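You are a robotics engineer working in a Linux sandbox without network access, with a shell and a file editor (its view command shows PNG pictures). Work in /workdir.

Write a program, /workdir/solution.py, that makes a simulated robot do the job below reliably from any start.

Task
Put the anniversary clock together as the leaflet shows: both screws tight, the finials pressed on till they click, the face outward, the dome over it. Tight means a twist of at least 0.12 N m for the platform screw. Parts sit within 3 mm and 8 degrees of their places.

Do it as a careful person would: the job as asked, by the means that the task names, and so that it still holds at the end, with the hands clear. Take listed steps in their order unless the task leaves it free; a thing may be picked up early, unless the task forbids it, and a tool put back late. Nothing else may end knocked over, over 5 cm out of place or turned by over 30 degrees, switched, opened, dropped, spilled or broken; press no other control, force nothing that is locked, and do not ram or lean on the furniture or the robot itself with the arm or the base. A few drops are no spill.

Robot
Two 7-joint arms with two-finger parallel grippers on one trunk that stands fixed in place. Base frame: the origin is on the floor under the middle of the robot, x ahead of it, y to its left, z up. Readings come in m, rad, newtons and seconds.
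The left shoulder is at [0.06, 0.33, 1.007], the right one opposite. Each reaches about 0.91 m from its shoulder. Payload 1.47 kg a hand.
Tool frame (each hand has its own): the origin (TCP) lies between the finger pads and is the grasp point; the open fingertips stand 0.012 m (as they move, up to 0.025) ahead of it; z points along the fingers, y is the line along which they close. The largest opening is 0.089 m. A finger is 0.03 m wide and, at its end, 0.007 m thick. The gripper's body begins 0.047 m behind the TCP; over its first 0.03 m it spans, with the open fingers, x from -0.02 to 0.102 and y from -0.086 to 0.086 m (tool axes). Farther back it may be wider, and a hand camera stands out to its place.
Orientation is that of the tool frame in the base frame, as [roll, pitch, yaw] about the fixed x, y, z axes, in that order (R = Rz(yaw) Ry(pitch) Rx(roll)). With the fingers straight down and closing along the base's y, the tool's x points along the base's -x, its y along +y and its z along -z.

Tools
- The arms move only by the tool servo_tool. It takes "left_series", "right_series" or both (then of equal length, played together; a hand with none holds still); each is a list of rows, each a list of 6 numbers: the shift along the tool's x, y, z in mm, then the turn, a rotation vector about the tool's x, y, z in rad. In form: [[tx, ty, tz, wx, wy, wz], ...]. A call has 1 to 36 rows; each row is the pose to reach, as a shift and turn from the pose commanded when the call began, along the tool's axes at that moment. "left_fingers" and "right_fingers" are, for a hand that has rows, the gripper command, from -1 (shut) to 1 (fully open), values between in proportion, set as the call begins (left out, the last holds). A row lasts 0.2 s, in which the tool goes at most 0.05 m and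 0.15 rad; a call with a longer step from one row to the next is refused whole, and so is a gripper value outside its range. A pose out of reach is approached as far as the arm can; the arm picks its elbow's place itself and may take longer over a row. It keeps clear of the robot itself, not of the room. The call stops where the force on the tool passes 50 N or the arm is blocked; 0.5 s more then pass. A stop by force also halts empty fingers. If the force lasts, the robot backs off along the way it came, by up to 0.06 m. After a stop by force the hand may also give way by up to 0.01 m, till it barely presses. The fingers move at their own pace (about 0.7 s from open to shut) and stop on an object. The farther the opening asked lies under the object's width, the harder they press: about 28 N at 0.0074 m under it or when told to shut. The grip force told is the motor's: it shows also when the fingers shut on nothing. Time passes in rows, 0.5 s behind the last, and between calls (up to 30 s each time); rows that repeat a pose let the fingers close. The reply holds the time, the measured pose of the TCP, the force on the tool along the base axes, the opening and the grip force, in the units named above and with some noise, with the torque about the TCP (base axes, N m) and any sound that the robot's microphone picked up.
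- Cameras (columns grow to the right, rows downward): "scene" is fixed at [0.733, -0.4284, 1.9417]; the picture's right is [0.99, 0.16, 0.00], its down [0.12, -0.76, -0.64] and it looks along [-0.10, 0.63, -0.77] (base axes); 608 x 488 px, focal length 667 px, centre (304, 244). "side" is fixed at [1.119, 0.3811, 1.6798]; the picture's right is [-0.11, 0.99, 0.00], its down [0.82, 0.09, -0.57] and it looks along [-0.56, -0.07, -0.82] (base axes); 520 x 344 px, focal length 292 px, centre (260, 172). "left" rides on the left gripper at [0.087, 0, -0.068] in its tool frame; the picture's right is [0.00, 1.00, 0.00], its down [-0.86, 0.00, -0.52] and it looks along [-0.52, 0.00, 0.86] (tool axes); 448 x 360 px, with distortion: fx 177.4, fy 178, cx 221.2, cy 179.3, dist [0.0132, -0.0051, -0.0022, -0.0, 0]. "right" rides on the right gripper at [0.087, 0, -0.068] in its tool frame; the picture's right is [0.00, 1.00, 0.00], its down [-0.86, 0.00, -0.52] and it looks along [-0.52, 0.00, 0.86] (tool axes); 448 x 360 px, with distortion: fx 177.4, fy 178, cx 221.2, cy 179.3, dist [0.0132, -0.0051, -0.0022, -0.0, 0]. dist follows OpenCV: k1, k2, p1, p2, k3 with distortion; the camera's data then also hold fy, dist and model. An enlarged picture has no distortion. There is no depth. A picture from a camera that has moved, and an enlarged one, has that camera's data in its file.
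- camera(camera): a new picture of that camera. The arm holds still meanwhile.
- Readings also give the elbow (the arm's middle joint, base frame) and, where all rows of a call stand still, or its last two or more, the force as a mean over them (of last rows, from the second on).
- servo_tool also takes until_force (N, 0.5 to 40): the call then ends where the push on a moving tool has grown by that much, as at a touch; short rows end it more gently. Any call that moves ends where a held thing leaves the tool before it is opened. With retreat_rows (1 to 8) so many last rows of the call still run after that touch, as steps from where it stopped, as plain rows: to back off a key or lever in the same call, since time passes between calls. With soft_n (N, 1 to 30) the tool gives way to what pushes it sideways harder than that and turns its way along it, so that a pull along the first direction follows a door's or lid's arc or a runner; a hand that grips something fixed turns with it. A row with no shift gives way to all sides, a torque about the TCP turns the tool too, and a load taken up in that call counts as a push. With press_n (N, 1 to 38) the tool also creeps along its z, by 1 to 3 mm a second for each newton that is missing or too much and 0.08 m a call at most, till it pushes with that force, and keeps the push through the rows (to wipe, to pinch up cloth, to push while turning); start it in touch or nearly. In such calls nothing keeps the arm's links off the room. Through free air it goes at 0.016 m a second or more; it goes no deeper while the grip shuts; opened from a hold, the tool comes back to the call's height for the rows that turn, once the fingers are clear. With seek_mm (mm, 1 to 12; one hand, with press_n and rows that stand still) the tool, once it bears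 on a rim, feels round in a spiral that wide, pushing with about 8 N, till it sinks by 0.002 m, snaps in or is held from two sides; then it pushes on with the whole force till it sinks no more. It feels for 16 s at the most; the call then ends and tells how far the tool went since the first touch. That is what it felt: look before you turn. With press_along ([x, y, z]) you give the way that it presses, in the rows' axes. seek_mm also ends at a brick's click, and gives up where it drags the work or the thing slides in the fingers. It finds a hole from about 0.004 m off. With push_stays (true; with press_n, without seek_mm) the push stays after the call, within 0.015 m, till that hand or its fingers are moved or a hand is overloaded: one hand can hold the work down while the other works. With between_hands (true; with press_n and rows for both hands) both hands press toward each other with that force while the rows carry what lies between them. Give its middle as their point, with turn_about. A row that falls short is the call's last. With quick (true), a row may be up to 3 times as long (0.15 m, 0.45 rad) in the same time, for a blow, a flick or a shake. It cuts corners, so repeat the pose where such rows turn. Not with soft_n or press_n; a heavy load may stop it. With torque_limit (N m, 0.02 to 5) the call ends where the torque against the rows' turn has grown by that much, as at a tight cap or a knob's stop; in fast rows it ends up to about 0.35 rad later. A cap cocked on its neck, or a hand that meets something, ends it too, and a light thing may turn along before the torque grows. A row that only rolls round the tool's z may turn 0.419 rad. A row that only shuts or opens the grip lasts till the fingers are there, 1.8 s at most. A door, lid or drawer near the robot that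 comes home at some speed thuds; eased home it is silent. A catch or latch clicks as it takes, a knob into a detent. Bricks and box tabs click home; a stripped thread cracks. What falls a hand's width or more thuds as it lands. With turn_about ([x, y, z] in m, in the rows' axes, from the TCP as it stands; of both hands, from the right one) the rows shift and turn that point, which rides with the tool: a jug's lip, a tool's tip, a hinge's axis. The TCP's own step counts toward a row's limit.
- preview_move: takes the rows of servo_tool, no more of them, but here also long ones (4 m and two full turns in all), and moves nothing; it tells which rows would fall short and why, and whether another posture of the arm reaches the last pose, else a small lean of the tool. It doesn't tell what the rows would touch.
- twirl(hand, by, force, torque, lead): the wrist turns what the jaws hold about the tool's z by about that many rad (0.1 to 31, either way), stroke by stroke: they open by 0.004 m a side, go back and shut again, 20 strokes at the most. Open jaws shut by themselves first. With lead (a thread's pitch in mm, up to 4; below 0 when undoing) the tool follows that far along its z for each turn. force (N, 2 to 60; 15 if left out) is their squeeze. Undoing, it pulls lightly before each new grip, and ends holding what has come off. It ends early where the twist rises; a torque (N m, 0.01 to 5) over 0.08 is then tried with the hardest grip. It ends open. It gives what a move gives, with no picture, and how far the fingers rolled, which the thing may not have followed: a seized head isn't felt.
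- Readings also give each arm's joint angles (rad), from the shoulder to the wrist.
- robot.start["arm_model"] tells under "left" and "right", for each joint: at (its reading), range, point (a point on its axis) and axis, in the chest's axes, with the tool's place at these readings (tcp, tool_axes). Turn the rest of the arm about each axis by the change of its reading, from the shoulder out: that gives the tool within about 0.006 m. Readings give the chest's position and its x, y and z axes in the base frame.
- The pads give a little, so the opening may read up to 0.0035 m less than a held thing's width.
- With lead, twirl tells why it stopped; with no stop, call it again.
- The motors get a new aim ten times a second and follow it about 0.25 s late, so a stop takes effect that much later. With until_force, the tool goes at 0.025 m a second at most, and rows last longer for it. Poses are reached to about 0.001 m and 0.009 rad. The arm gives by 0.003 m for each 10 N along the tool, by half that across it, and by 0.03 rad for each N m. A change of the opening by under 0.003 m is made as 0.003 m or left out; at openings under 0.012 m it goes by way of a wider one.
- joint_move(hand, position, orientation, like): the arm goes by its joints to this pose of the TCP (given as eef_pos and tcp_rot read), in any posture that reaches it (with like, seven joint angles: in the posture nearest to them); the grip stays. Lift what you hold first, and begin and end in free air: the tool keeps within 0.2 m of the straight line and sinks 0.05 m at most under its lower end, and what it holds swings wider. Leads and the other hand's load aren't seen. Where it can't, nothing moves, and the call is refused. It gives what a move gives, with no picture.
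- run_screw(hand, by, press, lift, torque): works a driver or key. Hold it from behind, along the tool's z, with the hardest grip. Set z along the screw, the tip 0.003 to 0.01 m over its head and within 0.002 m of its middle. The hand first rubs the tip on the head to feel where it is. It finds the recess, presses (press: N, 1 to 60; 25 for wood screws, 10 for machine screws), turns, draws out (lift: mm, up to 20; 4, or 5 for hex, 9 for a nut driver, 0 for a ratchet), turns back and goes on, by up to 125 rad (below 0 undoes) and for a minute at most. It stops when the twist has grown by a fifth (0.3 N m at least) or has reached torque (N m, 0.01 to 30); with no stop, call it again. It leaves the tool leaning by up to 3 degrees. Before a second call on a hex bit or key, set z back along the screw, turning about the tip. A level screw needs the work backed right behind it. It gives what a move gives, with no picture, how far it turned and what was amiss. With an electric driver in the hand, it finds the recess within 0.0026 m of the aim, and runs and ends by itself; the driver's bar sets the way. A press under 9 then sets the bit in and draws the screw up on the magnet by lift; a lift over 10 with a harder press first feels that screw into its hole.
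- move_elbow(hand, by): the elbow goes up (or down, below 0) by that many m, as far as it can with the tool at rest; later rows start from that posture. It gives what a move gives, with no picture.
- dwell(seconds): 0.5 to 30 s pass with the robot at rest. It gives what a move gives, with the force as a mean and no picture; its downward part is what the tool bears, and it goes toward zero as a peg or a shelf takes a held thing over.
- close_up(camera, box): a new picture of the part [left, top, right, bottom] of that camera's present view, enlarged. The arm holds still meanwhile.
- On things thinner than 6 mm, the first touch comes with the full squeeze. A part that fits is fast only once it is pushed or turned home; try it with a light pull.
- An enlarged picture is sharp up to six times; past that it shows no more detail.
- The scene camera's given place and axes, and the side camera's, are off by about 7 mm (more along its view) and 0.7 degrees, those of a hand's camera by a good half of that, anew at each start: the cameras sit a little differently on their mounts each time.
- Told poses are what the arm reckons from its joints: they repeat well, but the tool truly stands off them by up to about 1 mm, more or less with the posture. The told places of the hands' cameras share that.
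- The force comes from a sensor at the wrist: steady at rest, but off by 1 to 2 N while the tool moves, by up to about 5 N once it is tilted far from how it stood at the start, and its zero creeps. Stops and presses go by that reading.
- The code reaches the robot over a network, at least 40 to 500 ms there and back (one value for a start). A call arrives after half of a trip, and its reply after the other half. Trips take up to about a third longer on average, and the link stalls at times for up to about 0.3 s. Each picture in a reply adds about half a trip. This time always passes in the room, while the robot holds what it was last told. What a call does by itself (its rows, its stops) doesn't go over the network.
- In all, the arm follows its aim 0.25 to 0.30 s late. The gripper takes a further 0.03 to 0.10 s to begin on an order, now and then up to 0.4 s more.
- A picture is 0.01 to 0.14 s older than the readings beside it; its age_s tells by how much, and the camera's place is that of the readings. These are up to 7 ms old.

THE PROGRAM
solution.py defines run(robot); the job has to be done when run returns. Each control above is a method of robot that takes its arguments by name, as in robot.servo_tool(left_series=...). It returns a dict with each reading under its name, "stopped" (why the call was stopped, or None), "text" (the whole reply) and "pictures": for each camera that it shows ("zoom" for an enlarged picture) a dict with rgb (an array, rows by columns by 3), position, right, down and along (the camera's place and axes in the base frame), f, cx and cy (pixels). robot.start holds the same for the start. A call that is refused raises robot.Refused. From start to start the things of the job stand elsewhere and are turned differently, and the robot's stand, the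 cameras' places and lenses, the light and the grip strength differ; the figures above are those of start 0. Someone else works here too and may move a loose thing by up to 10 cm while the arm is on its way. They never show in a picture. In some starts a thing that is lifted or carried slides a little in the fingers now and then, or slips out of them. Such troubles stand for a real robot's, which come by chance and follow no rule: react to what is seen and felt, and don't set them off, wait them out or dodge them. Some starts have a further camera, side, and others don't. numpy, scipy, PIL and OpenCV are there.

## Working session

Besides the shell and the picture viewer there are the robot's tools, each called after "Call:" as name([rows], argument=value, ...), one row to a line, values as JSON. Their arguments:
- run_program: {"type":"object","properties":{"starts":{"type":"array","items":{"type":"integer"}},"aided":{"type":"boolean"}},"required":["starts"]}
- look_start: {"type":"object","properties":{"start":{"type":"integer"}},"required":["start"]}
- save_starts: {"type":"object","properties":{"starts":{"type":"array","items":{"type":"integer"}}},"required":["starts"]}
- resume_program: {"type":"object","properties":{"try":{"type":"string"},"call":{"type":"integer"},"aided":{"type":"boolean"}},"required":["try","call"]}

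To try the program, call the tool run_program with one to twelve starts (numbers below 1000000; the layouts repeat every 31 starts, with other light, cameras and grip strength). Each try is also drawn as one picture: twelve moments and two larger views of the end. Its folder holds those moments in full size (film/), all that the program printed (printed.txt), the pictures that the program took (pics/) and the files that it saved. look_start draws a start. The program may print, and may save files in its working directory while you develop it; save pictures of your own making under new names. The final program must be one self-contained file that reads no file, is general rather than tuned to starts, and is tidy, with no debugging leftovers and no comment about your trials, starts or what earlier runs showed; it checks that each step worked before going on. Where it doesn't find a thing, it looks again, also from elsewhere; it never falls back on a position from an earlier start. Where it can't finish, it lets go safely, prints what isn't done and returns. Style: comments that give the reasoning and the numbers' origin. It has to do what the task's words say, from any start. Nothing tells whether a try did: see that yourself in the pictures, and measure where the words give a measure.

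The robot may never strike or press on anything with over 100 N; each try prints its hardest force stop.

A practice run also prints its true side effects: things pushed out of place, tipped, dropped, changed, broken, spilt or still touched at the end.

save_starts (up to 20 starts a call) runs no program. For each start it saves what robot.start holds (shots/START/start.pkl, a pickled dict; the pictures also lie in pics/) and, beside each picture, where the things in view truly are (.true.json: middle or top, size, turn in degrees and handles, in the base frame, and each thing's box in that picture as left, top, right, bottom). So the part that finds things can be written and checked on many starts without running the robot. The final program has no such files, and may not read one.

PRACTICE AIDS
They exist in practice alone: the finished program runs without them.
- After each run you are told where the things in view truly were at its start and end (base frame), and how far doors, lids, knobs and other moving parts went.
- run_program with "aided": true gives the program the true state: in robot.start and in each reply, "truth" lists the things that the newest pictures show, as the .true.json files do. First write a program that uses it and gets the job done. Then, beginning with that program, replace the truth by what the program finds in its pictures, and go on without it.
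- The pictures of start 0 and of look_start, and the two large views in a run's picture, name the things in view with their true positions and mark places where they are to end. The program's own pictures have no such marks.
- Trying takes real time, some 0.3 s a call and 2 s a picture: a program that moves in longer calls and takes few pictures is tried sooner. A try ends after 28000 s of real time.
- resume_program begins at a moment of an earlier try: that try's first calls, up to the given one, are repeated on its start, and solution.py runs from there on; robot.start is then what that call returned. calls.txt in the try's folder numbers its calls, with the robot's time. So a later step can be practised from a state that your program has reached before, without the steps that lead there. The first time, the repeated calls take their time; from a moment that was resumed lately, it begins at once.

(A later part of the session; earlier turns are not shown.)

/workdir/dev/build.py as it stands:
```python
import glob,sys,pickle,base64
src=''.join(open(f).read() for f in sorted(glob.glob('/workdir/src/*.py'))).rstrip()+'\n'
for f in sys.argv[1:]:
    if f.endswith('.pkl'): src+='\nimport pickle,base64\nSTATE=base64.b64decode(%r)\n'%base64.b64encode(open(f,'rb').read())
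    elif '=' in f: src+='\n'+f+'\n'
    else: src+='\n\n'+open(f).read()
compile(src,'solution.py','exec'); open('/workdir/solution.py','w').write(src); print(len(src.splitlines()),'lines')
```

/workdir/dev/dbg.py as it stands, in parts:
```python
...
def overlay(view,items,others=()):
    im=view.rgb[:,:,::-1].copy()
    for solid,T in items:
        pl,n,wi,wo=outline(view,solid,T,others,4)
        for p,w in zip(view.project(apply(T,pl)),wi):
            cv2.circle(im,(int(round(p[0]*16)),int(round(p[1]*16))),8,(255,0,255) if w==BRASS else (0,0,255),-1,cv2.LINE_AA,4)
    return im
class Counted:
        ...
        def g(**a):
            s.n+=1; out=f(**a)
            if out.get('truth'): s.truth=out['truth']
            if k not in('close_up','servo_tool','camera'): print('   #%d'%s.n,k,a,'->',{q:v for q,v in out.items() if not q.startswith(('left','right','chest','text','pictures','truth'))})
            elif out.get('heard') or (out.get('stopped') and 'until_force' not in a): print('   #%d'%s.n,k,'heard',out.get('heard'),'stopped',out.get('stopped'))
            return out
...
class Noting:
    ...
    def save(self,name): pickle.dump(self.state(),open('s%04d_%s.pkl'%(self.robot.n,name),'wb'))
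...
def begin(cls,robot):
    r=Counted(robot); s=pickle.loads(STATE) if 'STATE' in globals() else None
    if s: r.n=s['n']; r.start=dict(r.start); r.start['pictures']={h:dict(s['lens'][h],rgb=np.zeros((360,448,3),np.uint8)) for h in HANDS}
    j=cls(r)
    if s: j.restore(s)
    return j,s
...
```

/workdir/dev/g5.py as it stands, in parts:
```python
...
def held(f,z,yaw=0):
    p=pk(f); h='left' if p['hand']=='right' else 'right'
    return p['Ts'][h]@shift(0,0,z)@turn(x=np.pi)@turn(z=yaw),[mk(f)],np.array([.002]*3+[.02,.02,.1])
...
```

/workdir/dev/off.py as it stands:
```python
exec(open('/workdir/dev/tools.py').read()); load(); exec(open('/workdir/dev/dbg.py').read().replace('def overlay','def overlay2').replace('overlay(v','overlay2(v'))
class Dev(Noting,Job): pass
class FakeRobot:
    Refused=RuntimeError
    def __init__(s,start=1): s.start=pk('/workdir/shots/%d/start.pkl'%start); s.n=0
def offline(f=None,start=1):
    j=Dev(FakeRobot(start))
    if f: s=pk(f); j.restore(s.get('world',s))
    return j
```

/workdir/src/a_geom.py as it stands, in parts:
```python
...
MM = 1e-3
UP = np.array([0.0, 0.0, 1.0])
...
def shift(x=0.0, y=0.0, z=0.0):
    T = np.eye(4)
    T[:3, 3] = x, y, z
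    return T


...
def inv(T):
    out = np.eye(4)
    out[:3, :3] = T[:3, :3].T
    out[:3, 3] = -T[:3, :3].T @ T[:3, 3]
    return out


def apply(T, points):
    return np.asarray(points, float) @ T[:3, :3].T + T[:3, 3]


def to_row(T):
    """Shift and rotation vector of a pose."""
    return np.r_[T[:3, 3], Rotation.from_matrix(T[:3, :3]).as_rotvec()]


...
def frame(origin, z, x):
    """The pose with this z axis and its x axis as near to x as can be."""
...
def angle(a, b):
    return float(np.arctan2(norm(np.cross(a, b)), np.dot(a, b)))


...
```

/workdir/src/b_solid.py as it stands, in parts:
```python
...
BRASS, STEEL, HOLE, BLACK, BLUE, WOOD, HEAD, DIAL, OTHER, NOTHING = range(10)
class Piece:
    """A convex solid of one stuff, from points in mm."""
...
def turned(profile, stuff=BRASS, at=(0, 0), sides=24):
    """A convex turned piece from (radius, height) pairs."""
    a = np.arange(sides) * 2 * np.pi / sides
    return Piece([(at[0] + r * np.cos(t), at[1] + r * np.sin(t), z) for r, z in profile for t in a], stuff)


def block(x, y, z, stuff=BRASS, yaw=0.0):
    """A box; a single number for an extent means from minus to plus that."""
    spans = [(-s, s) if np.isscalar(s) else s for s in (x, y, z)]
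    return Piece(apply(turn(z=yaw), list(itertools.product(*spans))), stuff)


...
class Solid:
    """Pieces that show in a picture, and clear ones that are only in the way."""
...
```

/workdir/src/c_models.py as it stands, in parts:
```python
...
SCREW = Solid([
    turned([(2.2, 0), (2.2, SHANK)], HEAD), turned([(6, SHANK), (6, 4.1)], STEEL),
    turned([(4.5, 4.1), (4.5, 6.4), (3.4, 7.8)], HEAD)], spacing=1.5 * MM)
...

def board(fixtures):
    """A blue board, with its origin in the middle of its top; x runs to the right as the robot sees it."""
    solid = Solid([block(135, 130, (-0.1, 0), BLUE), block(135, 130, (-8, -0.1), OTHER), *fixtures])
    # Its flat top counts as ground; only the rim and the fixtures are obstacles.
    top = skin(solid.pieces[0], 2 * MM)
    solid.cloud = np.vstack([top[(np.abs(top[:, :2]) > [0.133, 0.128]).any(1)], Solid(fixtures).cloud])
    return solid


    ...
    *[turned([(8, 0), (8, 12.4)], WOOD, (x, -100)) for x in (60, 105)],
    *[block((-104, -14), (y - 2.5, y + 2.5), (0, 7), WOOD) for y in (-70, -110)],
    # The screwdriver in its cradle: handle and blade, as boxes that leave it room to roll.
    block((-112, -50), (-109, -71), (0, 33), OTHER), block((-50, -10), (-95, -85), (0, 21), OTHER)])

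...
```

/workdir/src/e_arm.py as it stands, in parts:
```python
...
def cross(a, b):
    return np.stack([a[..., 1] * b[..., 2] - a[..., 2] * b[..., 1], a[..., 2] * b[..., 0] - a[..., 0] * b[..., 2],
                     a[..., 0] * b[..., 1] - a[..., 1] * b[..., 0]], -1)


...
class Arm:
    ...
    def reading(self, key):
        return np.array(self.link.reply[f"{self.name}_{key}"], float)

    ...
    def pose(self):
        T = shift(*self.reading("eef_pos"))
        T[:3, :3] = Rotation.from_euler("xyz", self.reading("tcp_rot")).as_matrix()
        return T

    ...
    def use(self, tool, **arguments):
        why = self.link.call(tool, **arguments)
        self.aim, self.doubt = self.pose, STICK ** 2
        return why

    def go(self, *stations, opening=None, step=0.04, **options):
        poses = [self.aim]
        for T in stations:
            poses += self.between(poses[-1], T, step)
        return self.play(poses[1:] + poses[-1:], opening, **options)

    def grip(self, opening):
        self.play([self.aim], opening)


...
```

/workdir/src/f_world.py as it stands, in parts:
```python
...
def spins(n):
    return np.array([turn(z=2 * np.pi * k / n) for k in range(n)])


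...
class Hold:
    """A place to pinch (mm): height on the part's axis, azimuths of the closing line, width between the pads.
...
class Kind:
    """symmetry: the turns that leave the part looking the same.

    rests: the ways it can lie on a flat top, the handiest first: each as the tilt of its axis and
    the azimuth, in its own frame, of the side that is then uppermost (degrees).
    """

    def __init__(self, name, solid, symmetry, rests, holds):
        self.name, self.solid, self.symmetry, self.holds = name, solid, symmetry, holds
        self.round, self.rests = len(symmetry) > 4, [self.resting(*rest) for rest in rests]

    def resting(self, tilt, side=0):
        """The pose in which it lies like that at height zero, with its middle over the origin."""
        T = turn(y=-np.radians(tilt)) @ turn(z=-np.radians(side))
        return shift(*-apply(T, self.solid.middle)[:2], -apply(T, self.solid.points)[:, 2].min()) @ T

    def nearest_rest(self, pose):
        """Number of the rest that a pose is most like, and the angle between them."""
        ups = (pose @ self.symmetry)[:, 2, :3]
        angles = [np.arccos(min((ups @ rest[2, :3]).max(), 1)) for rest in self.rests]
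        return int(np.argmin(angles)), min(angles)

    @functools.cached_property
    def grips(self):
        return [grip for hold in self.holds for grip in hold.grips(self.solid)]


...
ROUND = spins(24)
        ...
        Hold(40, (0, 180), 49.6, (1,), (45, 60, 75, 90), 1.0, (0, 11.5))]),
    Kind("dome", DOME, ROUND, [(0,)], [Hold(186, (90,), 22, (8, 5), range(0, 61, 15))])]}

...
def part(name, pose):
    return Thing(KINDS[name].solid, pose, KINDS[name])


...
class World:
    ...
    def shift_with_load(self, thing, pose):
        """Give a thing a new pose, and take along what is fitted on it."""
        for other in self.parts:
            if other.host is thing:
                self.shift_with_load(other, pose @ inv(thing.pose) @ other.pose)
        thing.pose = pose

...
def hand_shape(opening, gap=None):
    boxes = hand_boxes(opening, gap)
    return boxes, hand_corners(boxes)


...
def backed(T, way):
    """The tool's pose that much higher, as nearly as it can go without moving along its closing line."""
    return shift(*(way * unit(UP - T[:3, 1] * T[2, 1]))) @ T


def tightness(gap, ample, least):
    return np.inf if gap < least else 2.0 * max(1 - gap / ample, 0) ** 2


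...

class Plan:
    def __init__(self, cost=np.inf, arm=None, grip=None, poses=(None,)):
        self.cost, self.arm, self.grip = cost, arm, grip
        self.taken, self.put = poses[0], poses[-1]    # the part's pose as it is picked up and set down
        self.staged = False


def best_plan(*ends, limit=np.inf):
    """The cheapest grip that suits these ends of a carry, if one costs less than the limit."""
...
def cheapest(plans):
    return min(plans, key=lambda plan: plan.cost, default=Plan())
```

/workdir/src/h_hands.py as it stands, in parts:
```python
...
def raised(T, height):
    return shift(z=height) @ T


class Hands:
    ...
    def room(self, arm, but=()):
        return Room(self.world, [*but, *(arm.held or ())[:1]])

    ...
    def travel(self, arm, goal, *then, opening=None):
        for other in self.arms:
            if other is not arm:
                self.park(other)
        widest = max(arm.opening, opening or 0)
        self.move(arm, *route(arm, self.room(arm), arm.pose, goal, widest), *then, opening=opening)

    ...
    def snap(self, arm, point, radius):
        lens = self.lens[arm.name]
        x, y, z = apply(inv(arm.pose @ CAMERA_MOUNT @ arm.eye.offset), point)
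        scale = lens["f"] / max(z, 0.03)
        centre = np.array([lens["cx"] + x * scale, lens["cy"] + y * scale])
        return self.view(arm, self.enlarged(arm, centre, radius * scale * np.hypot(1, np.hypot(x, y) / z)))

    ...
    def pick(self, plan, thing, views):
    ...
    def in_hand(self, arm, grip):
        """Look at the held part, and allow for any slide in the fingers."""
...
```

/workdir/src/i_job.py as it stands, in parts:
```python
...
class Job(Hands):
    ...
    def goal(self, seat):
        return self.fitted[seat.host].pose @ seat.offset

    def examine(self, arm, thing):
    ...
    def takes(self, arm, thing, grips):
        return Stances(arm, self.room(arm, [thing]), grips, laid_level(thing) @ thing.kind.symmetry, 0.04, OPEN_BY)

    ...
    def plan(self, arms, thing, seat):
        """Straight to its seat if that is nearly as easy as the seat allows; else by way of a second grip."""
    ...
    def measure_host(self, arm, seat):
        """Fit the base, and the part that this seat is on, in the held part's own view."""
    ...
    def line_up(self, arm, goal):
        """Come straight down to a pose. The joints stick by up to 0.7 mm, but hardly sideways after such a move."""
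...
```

View /tmp/a.png

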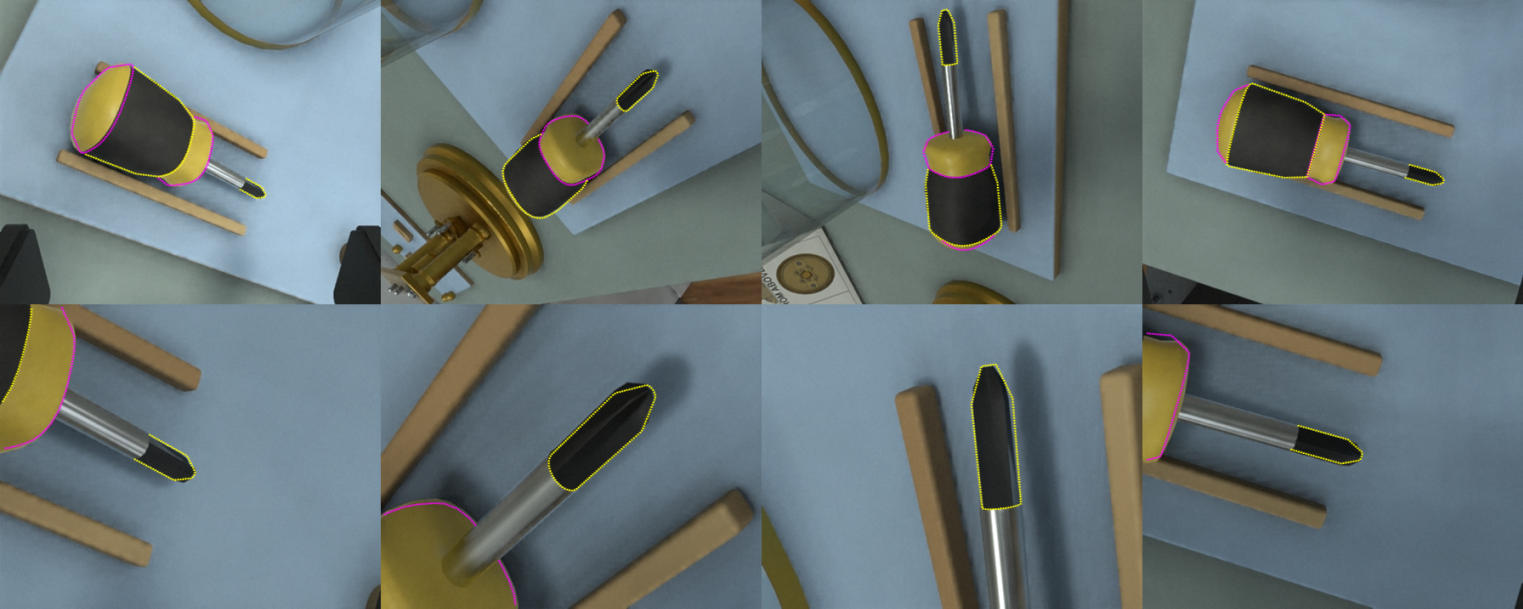

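```bash
cd /workdir && python - <<'E'
p='src/c_models.py'; s=open(p).read()
s=s.replace('''

def board(fixtures):''','''

def handle(profile, stuff):
    """A piece of the screwdriver's handle, whose section is a rounded oblong."""
    a = np.arange(32) * np.pi / 16
    ring = np.c_[np.cos(a), np.sin(a)]
    ring *= [0.92, 1] / (np.abs(ring) ** 2.8).sum(1, keepdims=True) ** (1 / 2.8)
    return Piece([(r * x, r * y, z) for r, z in profile for x, y in ring], stuff)


# Its origin is its point. The shaft mirrors its surroundings and has no edges to trust; the yellow counts as brass.
BLADE = Solid([turned([(1, 0), (2.85, 3.9), (2.85, 16)], BLACK)])
SCREWDRIVER = Solid([
    *BLADE.pieces, turned([(3, 16), (3, 44)], OTHER), handle([(12, 44), (14.4, 48.5), (13.2, 55)], BRASS),
    handle([(13.2, 55), (15.9, 64), (17.3, 86.5)], BLACK), handle([(17.3, 86.5), (13.1, 92), (5, 95)], BRASS)])


def board(fixtures):''')
s=s.replace('''WOOD) for y in (-70, -110)],
    # The screwdriver in its cradle: handle and blade, as boxes that leave it room to roll.
    block((-112, -50), (-109, -71), (0, 33), OTHER), block((-50, -10), (-95, -85), (0, 21), OTHER)])''','''WOOD) for y in (-70, -110)]])''')
open(p,'w').write(s)
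p='src/f_world.py'; s=open(p).read()
s=s.replace('''    Kind("dome",''','''    Kind("screwdriver", SCREWDRIVER, spins(2), [(83,), (83, 90)], [
        Hold(76, (90,), 34.6, (6, 3.5, 1), (45, 55, 65, 75, 83), offsets=(0, 6))]),
    Kind("dome",''')
a=s.index("    @functools.cache\n    def best(self, g):"); b=s.index("class Plan:")
s=s[:a]+'''    def cost(self, g, k, limit=np.inf):
        shape = hand_shape(self.grips[g].width + self.spare, self.grips[g].width)
        gap, height = self.room.gap(self.tools[g, k], *shape)
        cost = self.rough[g, k] + tightness(gap, 5 * MM, 0.5 * MM) + tightness(height, 2 * MM, 0.4 * MM) / 2
        for up in np.arange(0.012, self.rise + 0.011, 0.012):
            if cost < limit:
                higher = self.room.gap(backed(self.tools[g, k], up), *shape)[0]
                if higher < gap:
                    cost, gap = cost + tightness(higher, 5 * MM, 0.5 * MM), higher
        return cost

    @functools.cache
    def best(self, g):
        """Cost and number of the best pose for this grip."""
        best = np.inf, None
        for k in np.argsort(self.rough[g])[:100]:
            if self.rough[g, k] >= best[0]:
                break
            best = min(best, (self.cost(g, k, best[0]), k), key=lambda pair: pair[0])
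        return best


class Strokes(Stances):
    """Stances all round a screw, 15 degrees apart; a stroke needs so many steps of them in a row, clockwise."""

    STEPS = 10

    @functools.cache
    def best(self, g):
        costs = [self.cost(g, k) if np.isfinite(rough) else np.inf for k, rough in enumerate(self.rough[g])]
        worst = np.max([np.roll(costs, step) for step in range(self.STEPS + 1)], axis=0)
        return worst.min(), int(worst.argmin())


'''+s[b:]
s=s.replace("        self.taken, self.put = poses[0], poses[-1]    # the part's pose as it is picked up and set down","        self.poses, self.taken, self.put = poses, poses[0], poses[-1]    # the part's pose at each end")
open(p,'w').write(s)
E
cat > dev/e1.py <<'E'
class Dev(Noting,Job): pass
def run(robot):
    j,s=begin(Dev,robot); arm=j.arms[1]
    arm.go(raised(arm.pose,.05),opening=.089)
    scr=[p for p in j.world.parts if p.kind.name=='screw'][0]; seat=j.seats[8]
    j.world.shift_with_load(j.fitted['base'],shift(-.001,-.0015)@j.fitted['base'].pose)
    scr.pose=j.goal(seat); scr.host=j.fitted['base']; seat.thing=scr
    d=part('screwdriver',frame([.589,-.2074,.7552],[0,1,.12],UP)); j.world.parts.append(d)
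    grips=[g for g in d.kind.grips if g.pose[2,0]>0]
    def planned(a): return best_plan(j.takes(a,d,grips),*[Strokes(a,j.room(a,[d]),grips,raised(j.goal(q),.006)@ROUND,.012,0) for q in j.seats[8:10]])
    plans=[planned(a) for a in j.arms]
    for p in plans: print(p.cost,p.grip and to_row(inv(p.grip.pose))*1000)
    arm=cheapest(plans).arm; views=j.examine(arm,d); plan=planned(arm); j.pick(plan,d,views)
    spin=inv(j.goal(seat))@plan.poses[1]; spin[:3,3]=0
    tool=lambda h: raised(j.goal(seat)@spin@inv(arm.held[1]),h+.0078)
    j.travel(arm,tool(.03),tool(.012)); j.in_hand(arm,plan.grip); j.measure_host(arm,seat)
    j.line_up(arm,tool(.003)); j.save('hover')
    def pic(n):
        v=j.snap(arm,apply(j.goal(seat),[0,0,.012]),.014); cv2.imwrite(n+'.png',overlay(v,[(SCREWDRIVER,v.tool@arm.held[1]),(SCREW,j.goal(seat))]))
        t=j.robot.truth; t=t['things'] if isinstance(t,dict) else t
        return [x['yaw'] for x in t if x['name'] in('platform screw','clock base')][:2]
    def st(n):
        tip=apply(arm.pose,arm.held[1][:3,3]); F=arm.reading('force'); tq=arm.reading('ft_torque')+np.cross(arm.pose[:3,3]-tip,F)
        print(n,(tip-apply(j.goal(seat),[0,0,.0078]))*1000,F,'tz %.3f'%tq[2],'w %.1f'%(arm.opening*1000),j.link.reply['stopped'] and 'stop',pic(n))
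    st('hover'); arm.go(tool(-.006),step=.001,until_force=4); st('touch')
    down=[float(v) for v in -arm.pose[2,:3]]; tip=[float(v) for v in arm.held[1][:3,3]]
    for k in range(18):
        arm.use('servo_tool',**{arm.name+'_series':[[0,0,0]+[v*a for v in down] for a in (.04,.08,.12)]},press_n=9,press_along=down,turn_about=tip,push_stays=True); st('s%02d'%k)
        tipw=apply(arm.pose,arm.held[1][:3,3])
        if abs((arm.reading('ft_torque')+np.cross(arm.pose[:3,3]-tipw,arm.reading('force')))[2])>.4: break
E
python dev/build.py dev/dbg.py dev/e1.py runs/022_start1/s0078_seat8.pkl
```

```text
1512 lines
```

Call:
resume_program(try="runs/025_start1", call=113, aided=true)

```text
start 1: the program crashed; ended at 394 s after 1 calls; force stops 0; side effects: none; picture: runs/028_start1/film.png
truly, at the start (base frame, m): clock base middle [0.605, 0.03, 0.788], turned 75.0 degrees; pendulum middle [0.699, 0.225, 0.771], turned -103.0 degrees; pendulum weight middle [0.554, 0.402, 0.756], turned 38.0 degrees; pendulum weight middle [0.556, 0.458, 0.756], turned -72.0 degrees; pendulum weight middle [0.644, 0.371, 0.756], turned -66.0 degrees; pendulum weight middle [0.685, 0.451, 0.756], turned -96.0 degrees; pillar middle [0.66, 0.48, 0.781], turned -90.0 degrees; pillar middle [0.66, 0.42, 0.781], turned -90.0 degrees; platform middle [0.751, 0.485, 0.762], turned -68.0 degrees; clock movement middle [0.659, -0.34, 0.769], turned 31.0 degrees; clock face middle [0.765, 0.315, 0.776], turned -90.0 degrees; clear dome middle [0.721, -0.163, 0.845], turned -113.0 degrees; platform screw middle [0.58, -0.229, 0.752], turned 109.0 degrees; platform screw middle [0.539, -0.291, 0.744], turned 162.0 degrees; finial middle [0.8, -0.317, 0.754], turned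 -61.0 degrees; finial middle [0.868, -0.168, 0.746], turned 114.0 degrees
truly, at the end (base frame, m): clock base middle [0.604, 0.028, 0.788], turned 76.0 degrees; pendulum middle [0.603, 0.028, 0.797], turned -104.0 degrees; pendulum weight middle [0.554, 0.402, 0.756], turned 38.0 degrees; pendulum weight middle [0.556, 0.458, 0.756], turned -72.0 degrees; pillar middle [0.614, 0.069, 0.798], turned -119.0 degrees; pillar middle [0.593, -0.013, 0.798], turned -116.0 degrees; platform middle [0.604, 0.029, 0.837], turned -104.0 degrees; clock movement middle [0.659, -0.34, 0.769], turned 31.0 degrees; clock face middle [0.765, 0.315, 0.776], turned -90.0 degrees; clear dome middle [0.721, -0.163, 0.845], turned -113.0 degrees; platform screw middle [0.593, -0.012, 0.836], turned 69.0 degrees; platform screw middle [0.539, -0.291, 0.744], turned 162.0 degrees; finial middle [0.8, -0.317, 0.754], turned -149.0 degrees; finial middle [0.868, -0.168, 0.746], turned 114.0 degrees; stubby screwdriver middle [0.59, -0.16, 0.764], turned -90.0 degrees; clock board middle [0.68, -0.22, 0.75], turned -90.0 degrees
inf None
inf None
Traceback (most recent call last):
  File "solution.py", line 1492, in run
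    arm=cheapest(plans).arm; views=j.examine(arm,d); plan=planned(arm); j.pick(plan,d,views)
                                   ~~~~~~~~~^^^^^^^
  File "solution.py", line 1272, in examine
    views.append(self.look(arm, thing.middle, thing.solid.radius, views))
                 ~~~~~~~~~^^^^^^^^^^^^^^^^^^^^^^^^^^^^^^^^^^^^^^^^^^^^^^
  File "solution.py", line 1157, in look
    self.travel(arm, self.vantage(arm, point, radius, earlier, **wishes), opening=None if arm.held else FULL_OPENING)
                     ~~~~~~~~~~~~^^^^^^^^^^^^^^^^^^^^^^^^^^^^^^^^^^^^^^^
  File "solution.py", line 1127, in vantage
    room, out = self.room(arm), azimuth(point - arm.shoulder)
                ~~~~~~~~~^^^^^
  File "solution.py", line 1080, in room
    return Room(self.world, [*but, *(arm.held or ())[:1]])
                                     ^^^^^^^^
AttributeError: 'NoneType' object has no attribute 'held'
```

```bash
cd /workdir && cat > /tmp/t.py <<'E'
exec(open('/workdir/dev/off.py').read())
j=offline('/workdir/runs/022_start1/s0078_seat8.pkl')
d=part('screwdriver',frame([.589,-.2074,.7552],[0,1,.12],UP)); j.world.parts.append(d)
print(len(d.kind.grips)); grips=[g for g in d.kind.grips if g.pose[2,0]>0]; print(len(grips))
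for a in j.arms:
    t=j.takes(a,d,grips); S=[Strokes(a,j.room(a,[d]),grips,raised(j.goal(q),.006)@ROUND,.012,0) for q in j.seats[8:10]]
    for g in range(0,len(grips),4): print(a.name,np.degrees(angle(-grips[g].pose[:3,2],UP)).round(),t.bound[g].round(2),t.best(g),[s.best(g) for s in S],''.join('x' if np.isfinite(v) else '.' for v in S[0].rough[g]))
E
python /tmp/t.py
```

```text
90
45
left 65.0 0.27 (inf, None) [(np.float64(0.6468761248467928), 10), (np.float64(0.7051851995637523), 10)] xxxxxxxxxxxx...........x
left 65.0 0.27 (inf, None) [(np.float64(0.6469086606895761), 10), (np.float64(0.7052416003276586), 10)] xxxxxxxxxxxx...........x
left 65.0 0.27 (inf, None) [(np.float64(0.6584336855875489), 10), (np.float64(0.7165697057644315), 10)] xxxxxxxxxxxx...........x
left 75.0 0.24 (inf, None) [(np.float64(0.735371771899254), 10), (np.float64(0.7974229023371157), 10)] xxxxxxxxxxxx...........x
left 75.0 0.33 (inf, None) [(np.float64(0.7445631735660744), 10), (np.float64(0.8064048955166264), 10)] xxxxxxxxxxxx...........x
left 45.0 0.37 (inf, None) [(np.float64(0.4420832686008891), 10), (np.float64(0.487621837586102), 10)] xxxxxxxxxxxx...........x
left 45.0 0.37 (inf, None) [(np.float64(0.4424252698927429), 10), (np.float64(0.4879383953908992), 10)] xxxxxxxxxxxx...........x
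left 83.0 0.54 (inf, None) [(np.float64(0.8033663495026756), 10), (np.float64(0.8668290900573997), 10)] xxxxxxxxxxxx...........x
left 83.0 0.49 (inf, None) [(np.float64(0.806707010967154), 10), (np.float64(0.8701188166491046), 10)] xxxxxxxxxxxx...........x
left 55.0 0.32 (inf, None) [(np.float64(0.5443722942098833), 10), (np.float64(0.5971375386549066), 10)] xxxxxxxxxxxx...........x
left 55.0 0.32 (inf, None) [(np.float64(0.5427682421553289), 10), (np.float64(0.5955650607735214), 10)] xxxxxxxxxxxx...........x
left 55.0 0.32 (inf, None) [(np.float64(0.5556978092907663), 10), (np.float64(0.6083815989909317), 10)] xxxxxxxxxxxx...........x
right 65.0 0.33 (inf, None) [(np.float64(0.6292479210983273), 14), (np.float64(0.85812275367815), 14)] ...xxxxxxxxxxxxx........
right 65.0 0.33 (inf, None) [(np.float64(0.629295592097795), 14), (np.float64(0.8621398492875171), 14)] ...xxxxxxxxxxxxx........
right 65.0 0.33 (inf, None) [(np.float64(0.641236635003285), 14), (np.float64(0.8846949680036262), 14)] ...xxxxxxxxxxxxx........
right 75.0 0.19 (inf, None) [(np.float64(1.048640029962113), 13), (np.float64(inf), 0)] ...xxxxxxxxxxxxx........
right 75.0 0.19 (inf, None) [(np.float64(1.0874027983956056), 13), (np.float64(inf), 0)] ...xxxxxxxxxxxxx........
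right 45.0 0.64 (inf, None) [(np.float64(0.42696765854902896), 14), (np.float64(0.6605342128082), 14)] ...xxxxxxxxxxxxxx.......
right 45.0 0.64 (inf, None) [(np.float64(0.4273032822691081), 14), (np.float64(0.6460723803163629), 14)] ...xxxxxxxxxxxxxx.......
right 83.0 0.1 (inf, None) [(np.float64(1.2091378754686044), 13), (np.float64(inf), 0)] ...xxxxxxxxxxxxx........
right 83.0 0.1 (inf, None) [(np.float64(1.2155577589766047), 13), (np.float64(inf), 0)] ...xxxxxxxxxxxxx........
right 55.0 0.48 (inf, None) [(np.float64(0.5276649255236491), 14), (np.float64(0.7432540291524876), 14)] ...xxxxxxxxxxxxx........
right 55.0 0.48 (inf, None) [(np.float64(0.5260198384281818), 14), (np.float64(0.7481239181331314), 14)] ...xxxxxxxxxxxxx........
right 55.0 0.48 (inf, None) [(np.float64(0.5393876505194539), 14), (np.float64(0.7669730723184072), 14)] ...xxxxxxxxxxxxx........
```

```bash
cd /workdir; ls; ls src dev runs | head -100; wc -l src/*.py dev/*.py
```

```text
dev
pics
runs
shots
solution.py
src
start0
dev:
build.py
dbg.py
e1.py
eyes1.pkl
eyes1b.pkl
eyes1l.pkl
g1.py
g10.py
g2.py
g3.py
g4.py
g5.py
g6.py
g7.py
g8.py
g9.py
mont.py
off.py
p1.py
rect.py
tools.py
x0.py

runs:
002_start0
003_start0
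004_start1
005_start1
006_start1
007_start1
008_start1
009_start1
010_start12
010_start8
011_start1
012_start1
013_start1
014_start1
015_start1
016_start1
017_start1
018_start1
019_start1
020_start1
021_start1
022_start1
023_start1
024_start1
025_start1
026_start1
027_start1
028_start1

src:
a_geom.py
b_solid.py
c_models.py
d_vision.py
e_arm.py
f_world.py
h_hands.py
i_job.py
    93 src/a_geom.py
    87 src/b_solid.py
   172 src/c_models.py
   230 src/d_vision.py
   145 src/e_arm.py
   336 src/f_world.py
   165 src/h_hands.py
   198 src/i_job.py
     7 dev/build.py
    51 dev/dbg.py
    30 dev/e1.py
    17 dev/g1.py
    15 dev/g10.py
    17 dev/g2.py
    39 dev/g3.py
    12 dev/g4.py
    45 dev/g5.py
    23 dev/g6.py
    12 dev/g7.py
    23 dev/g8.py
    32 dev/g9.py
    11 dev/mont.py
     9 dev/off.py
    42 dev/p1.py
    17 dev/rect.py
    79 dev/tools.py
    74 dev/x0.py
  1981 total
```

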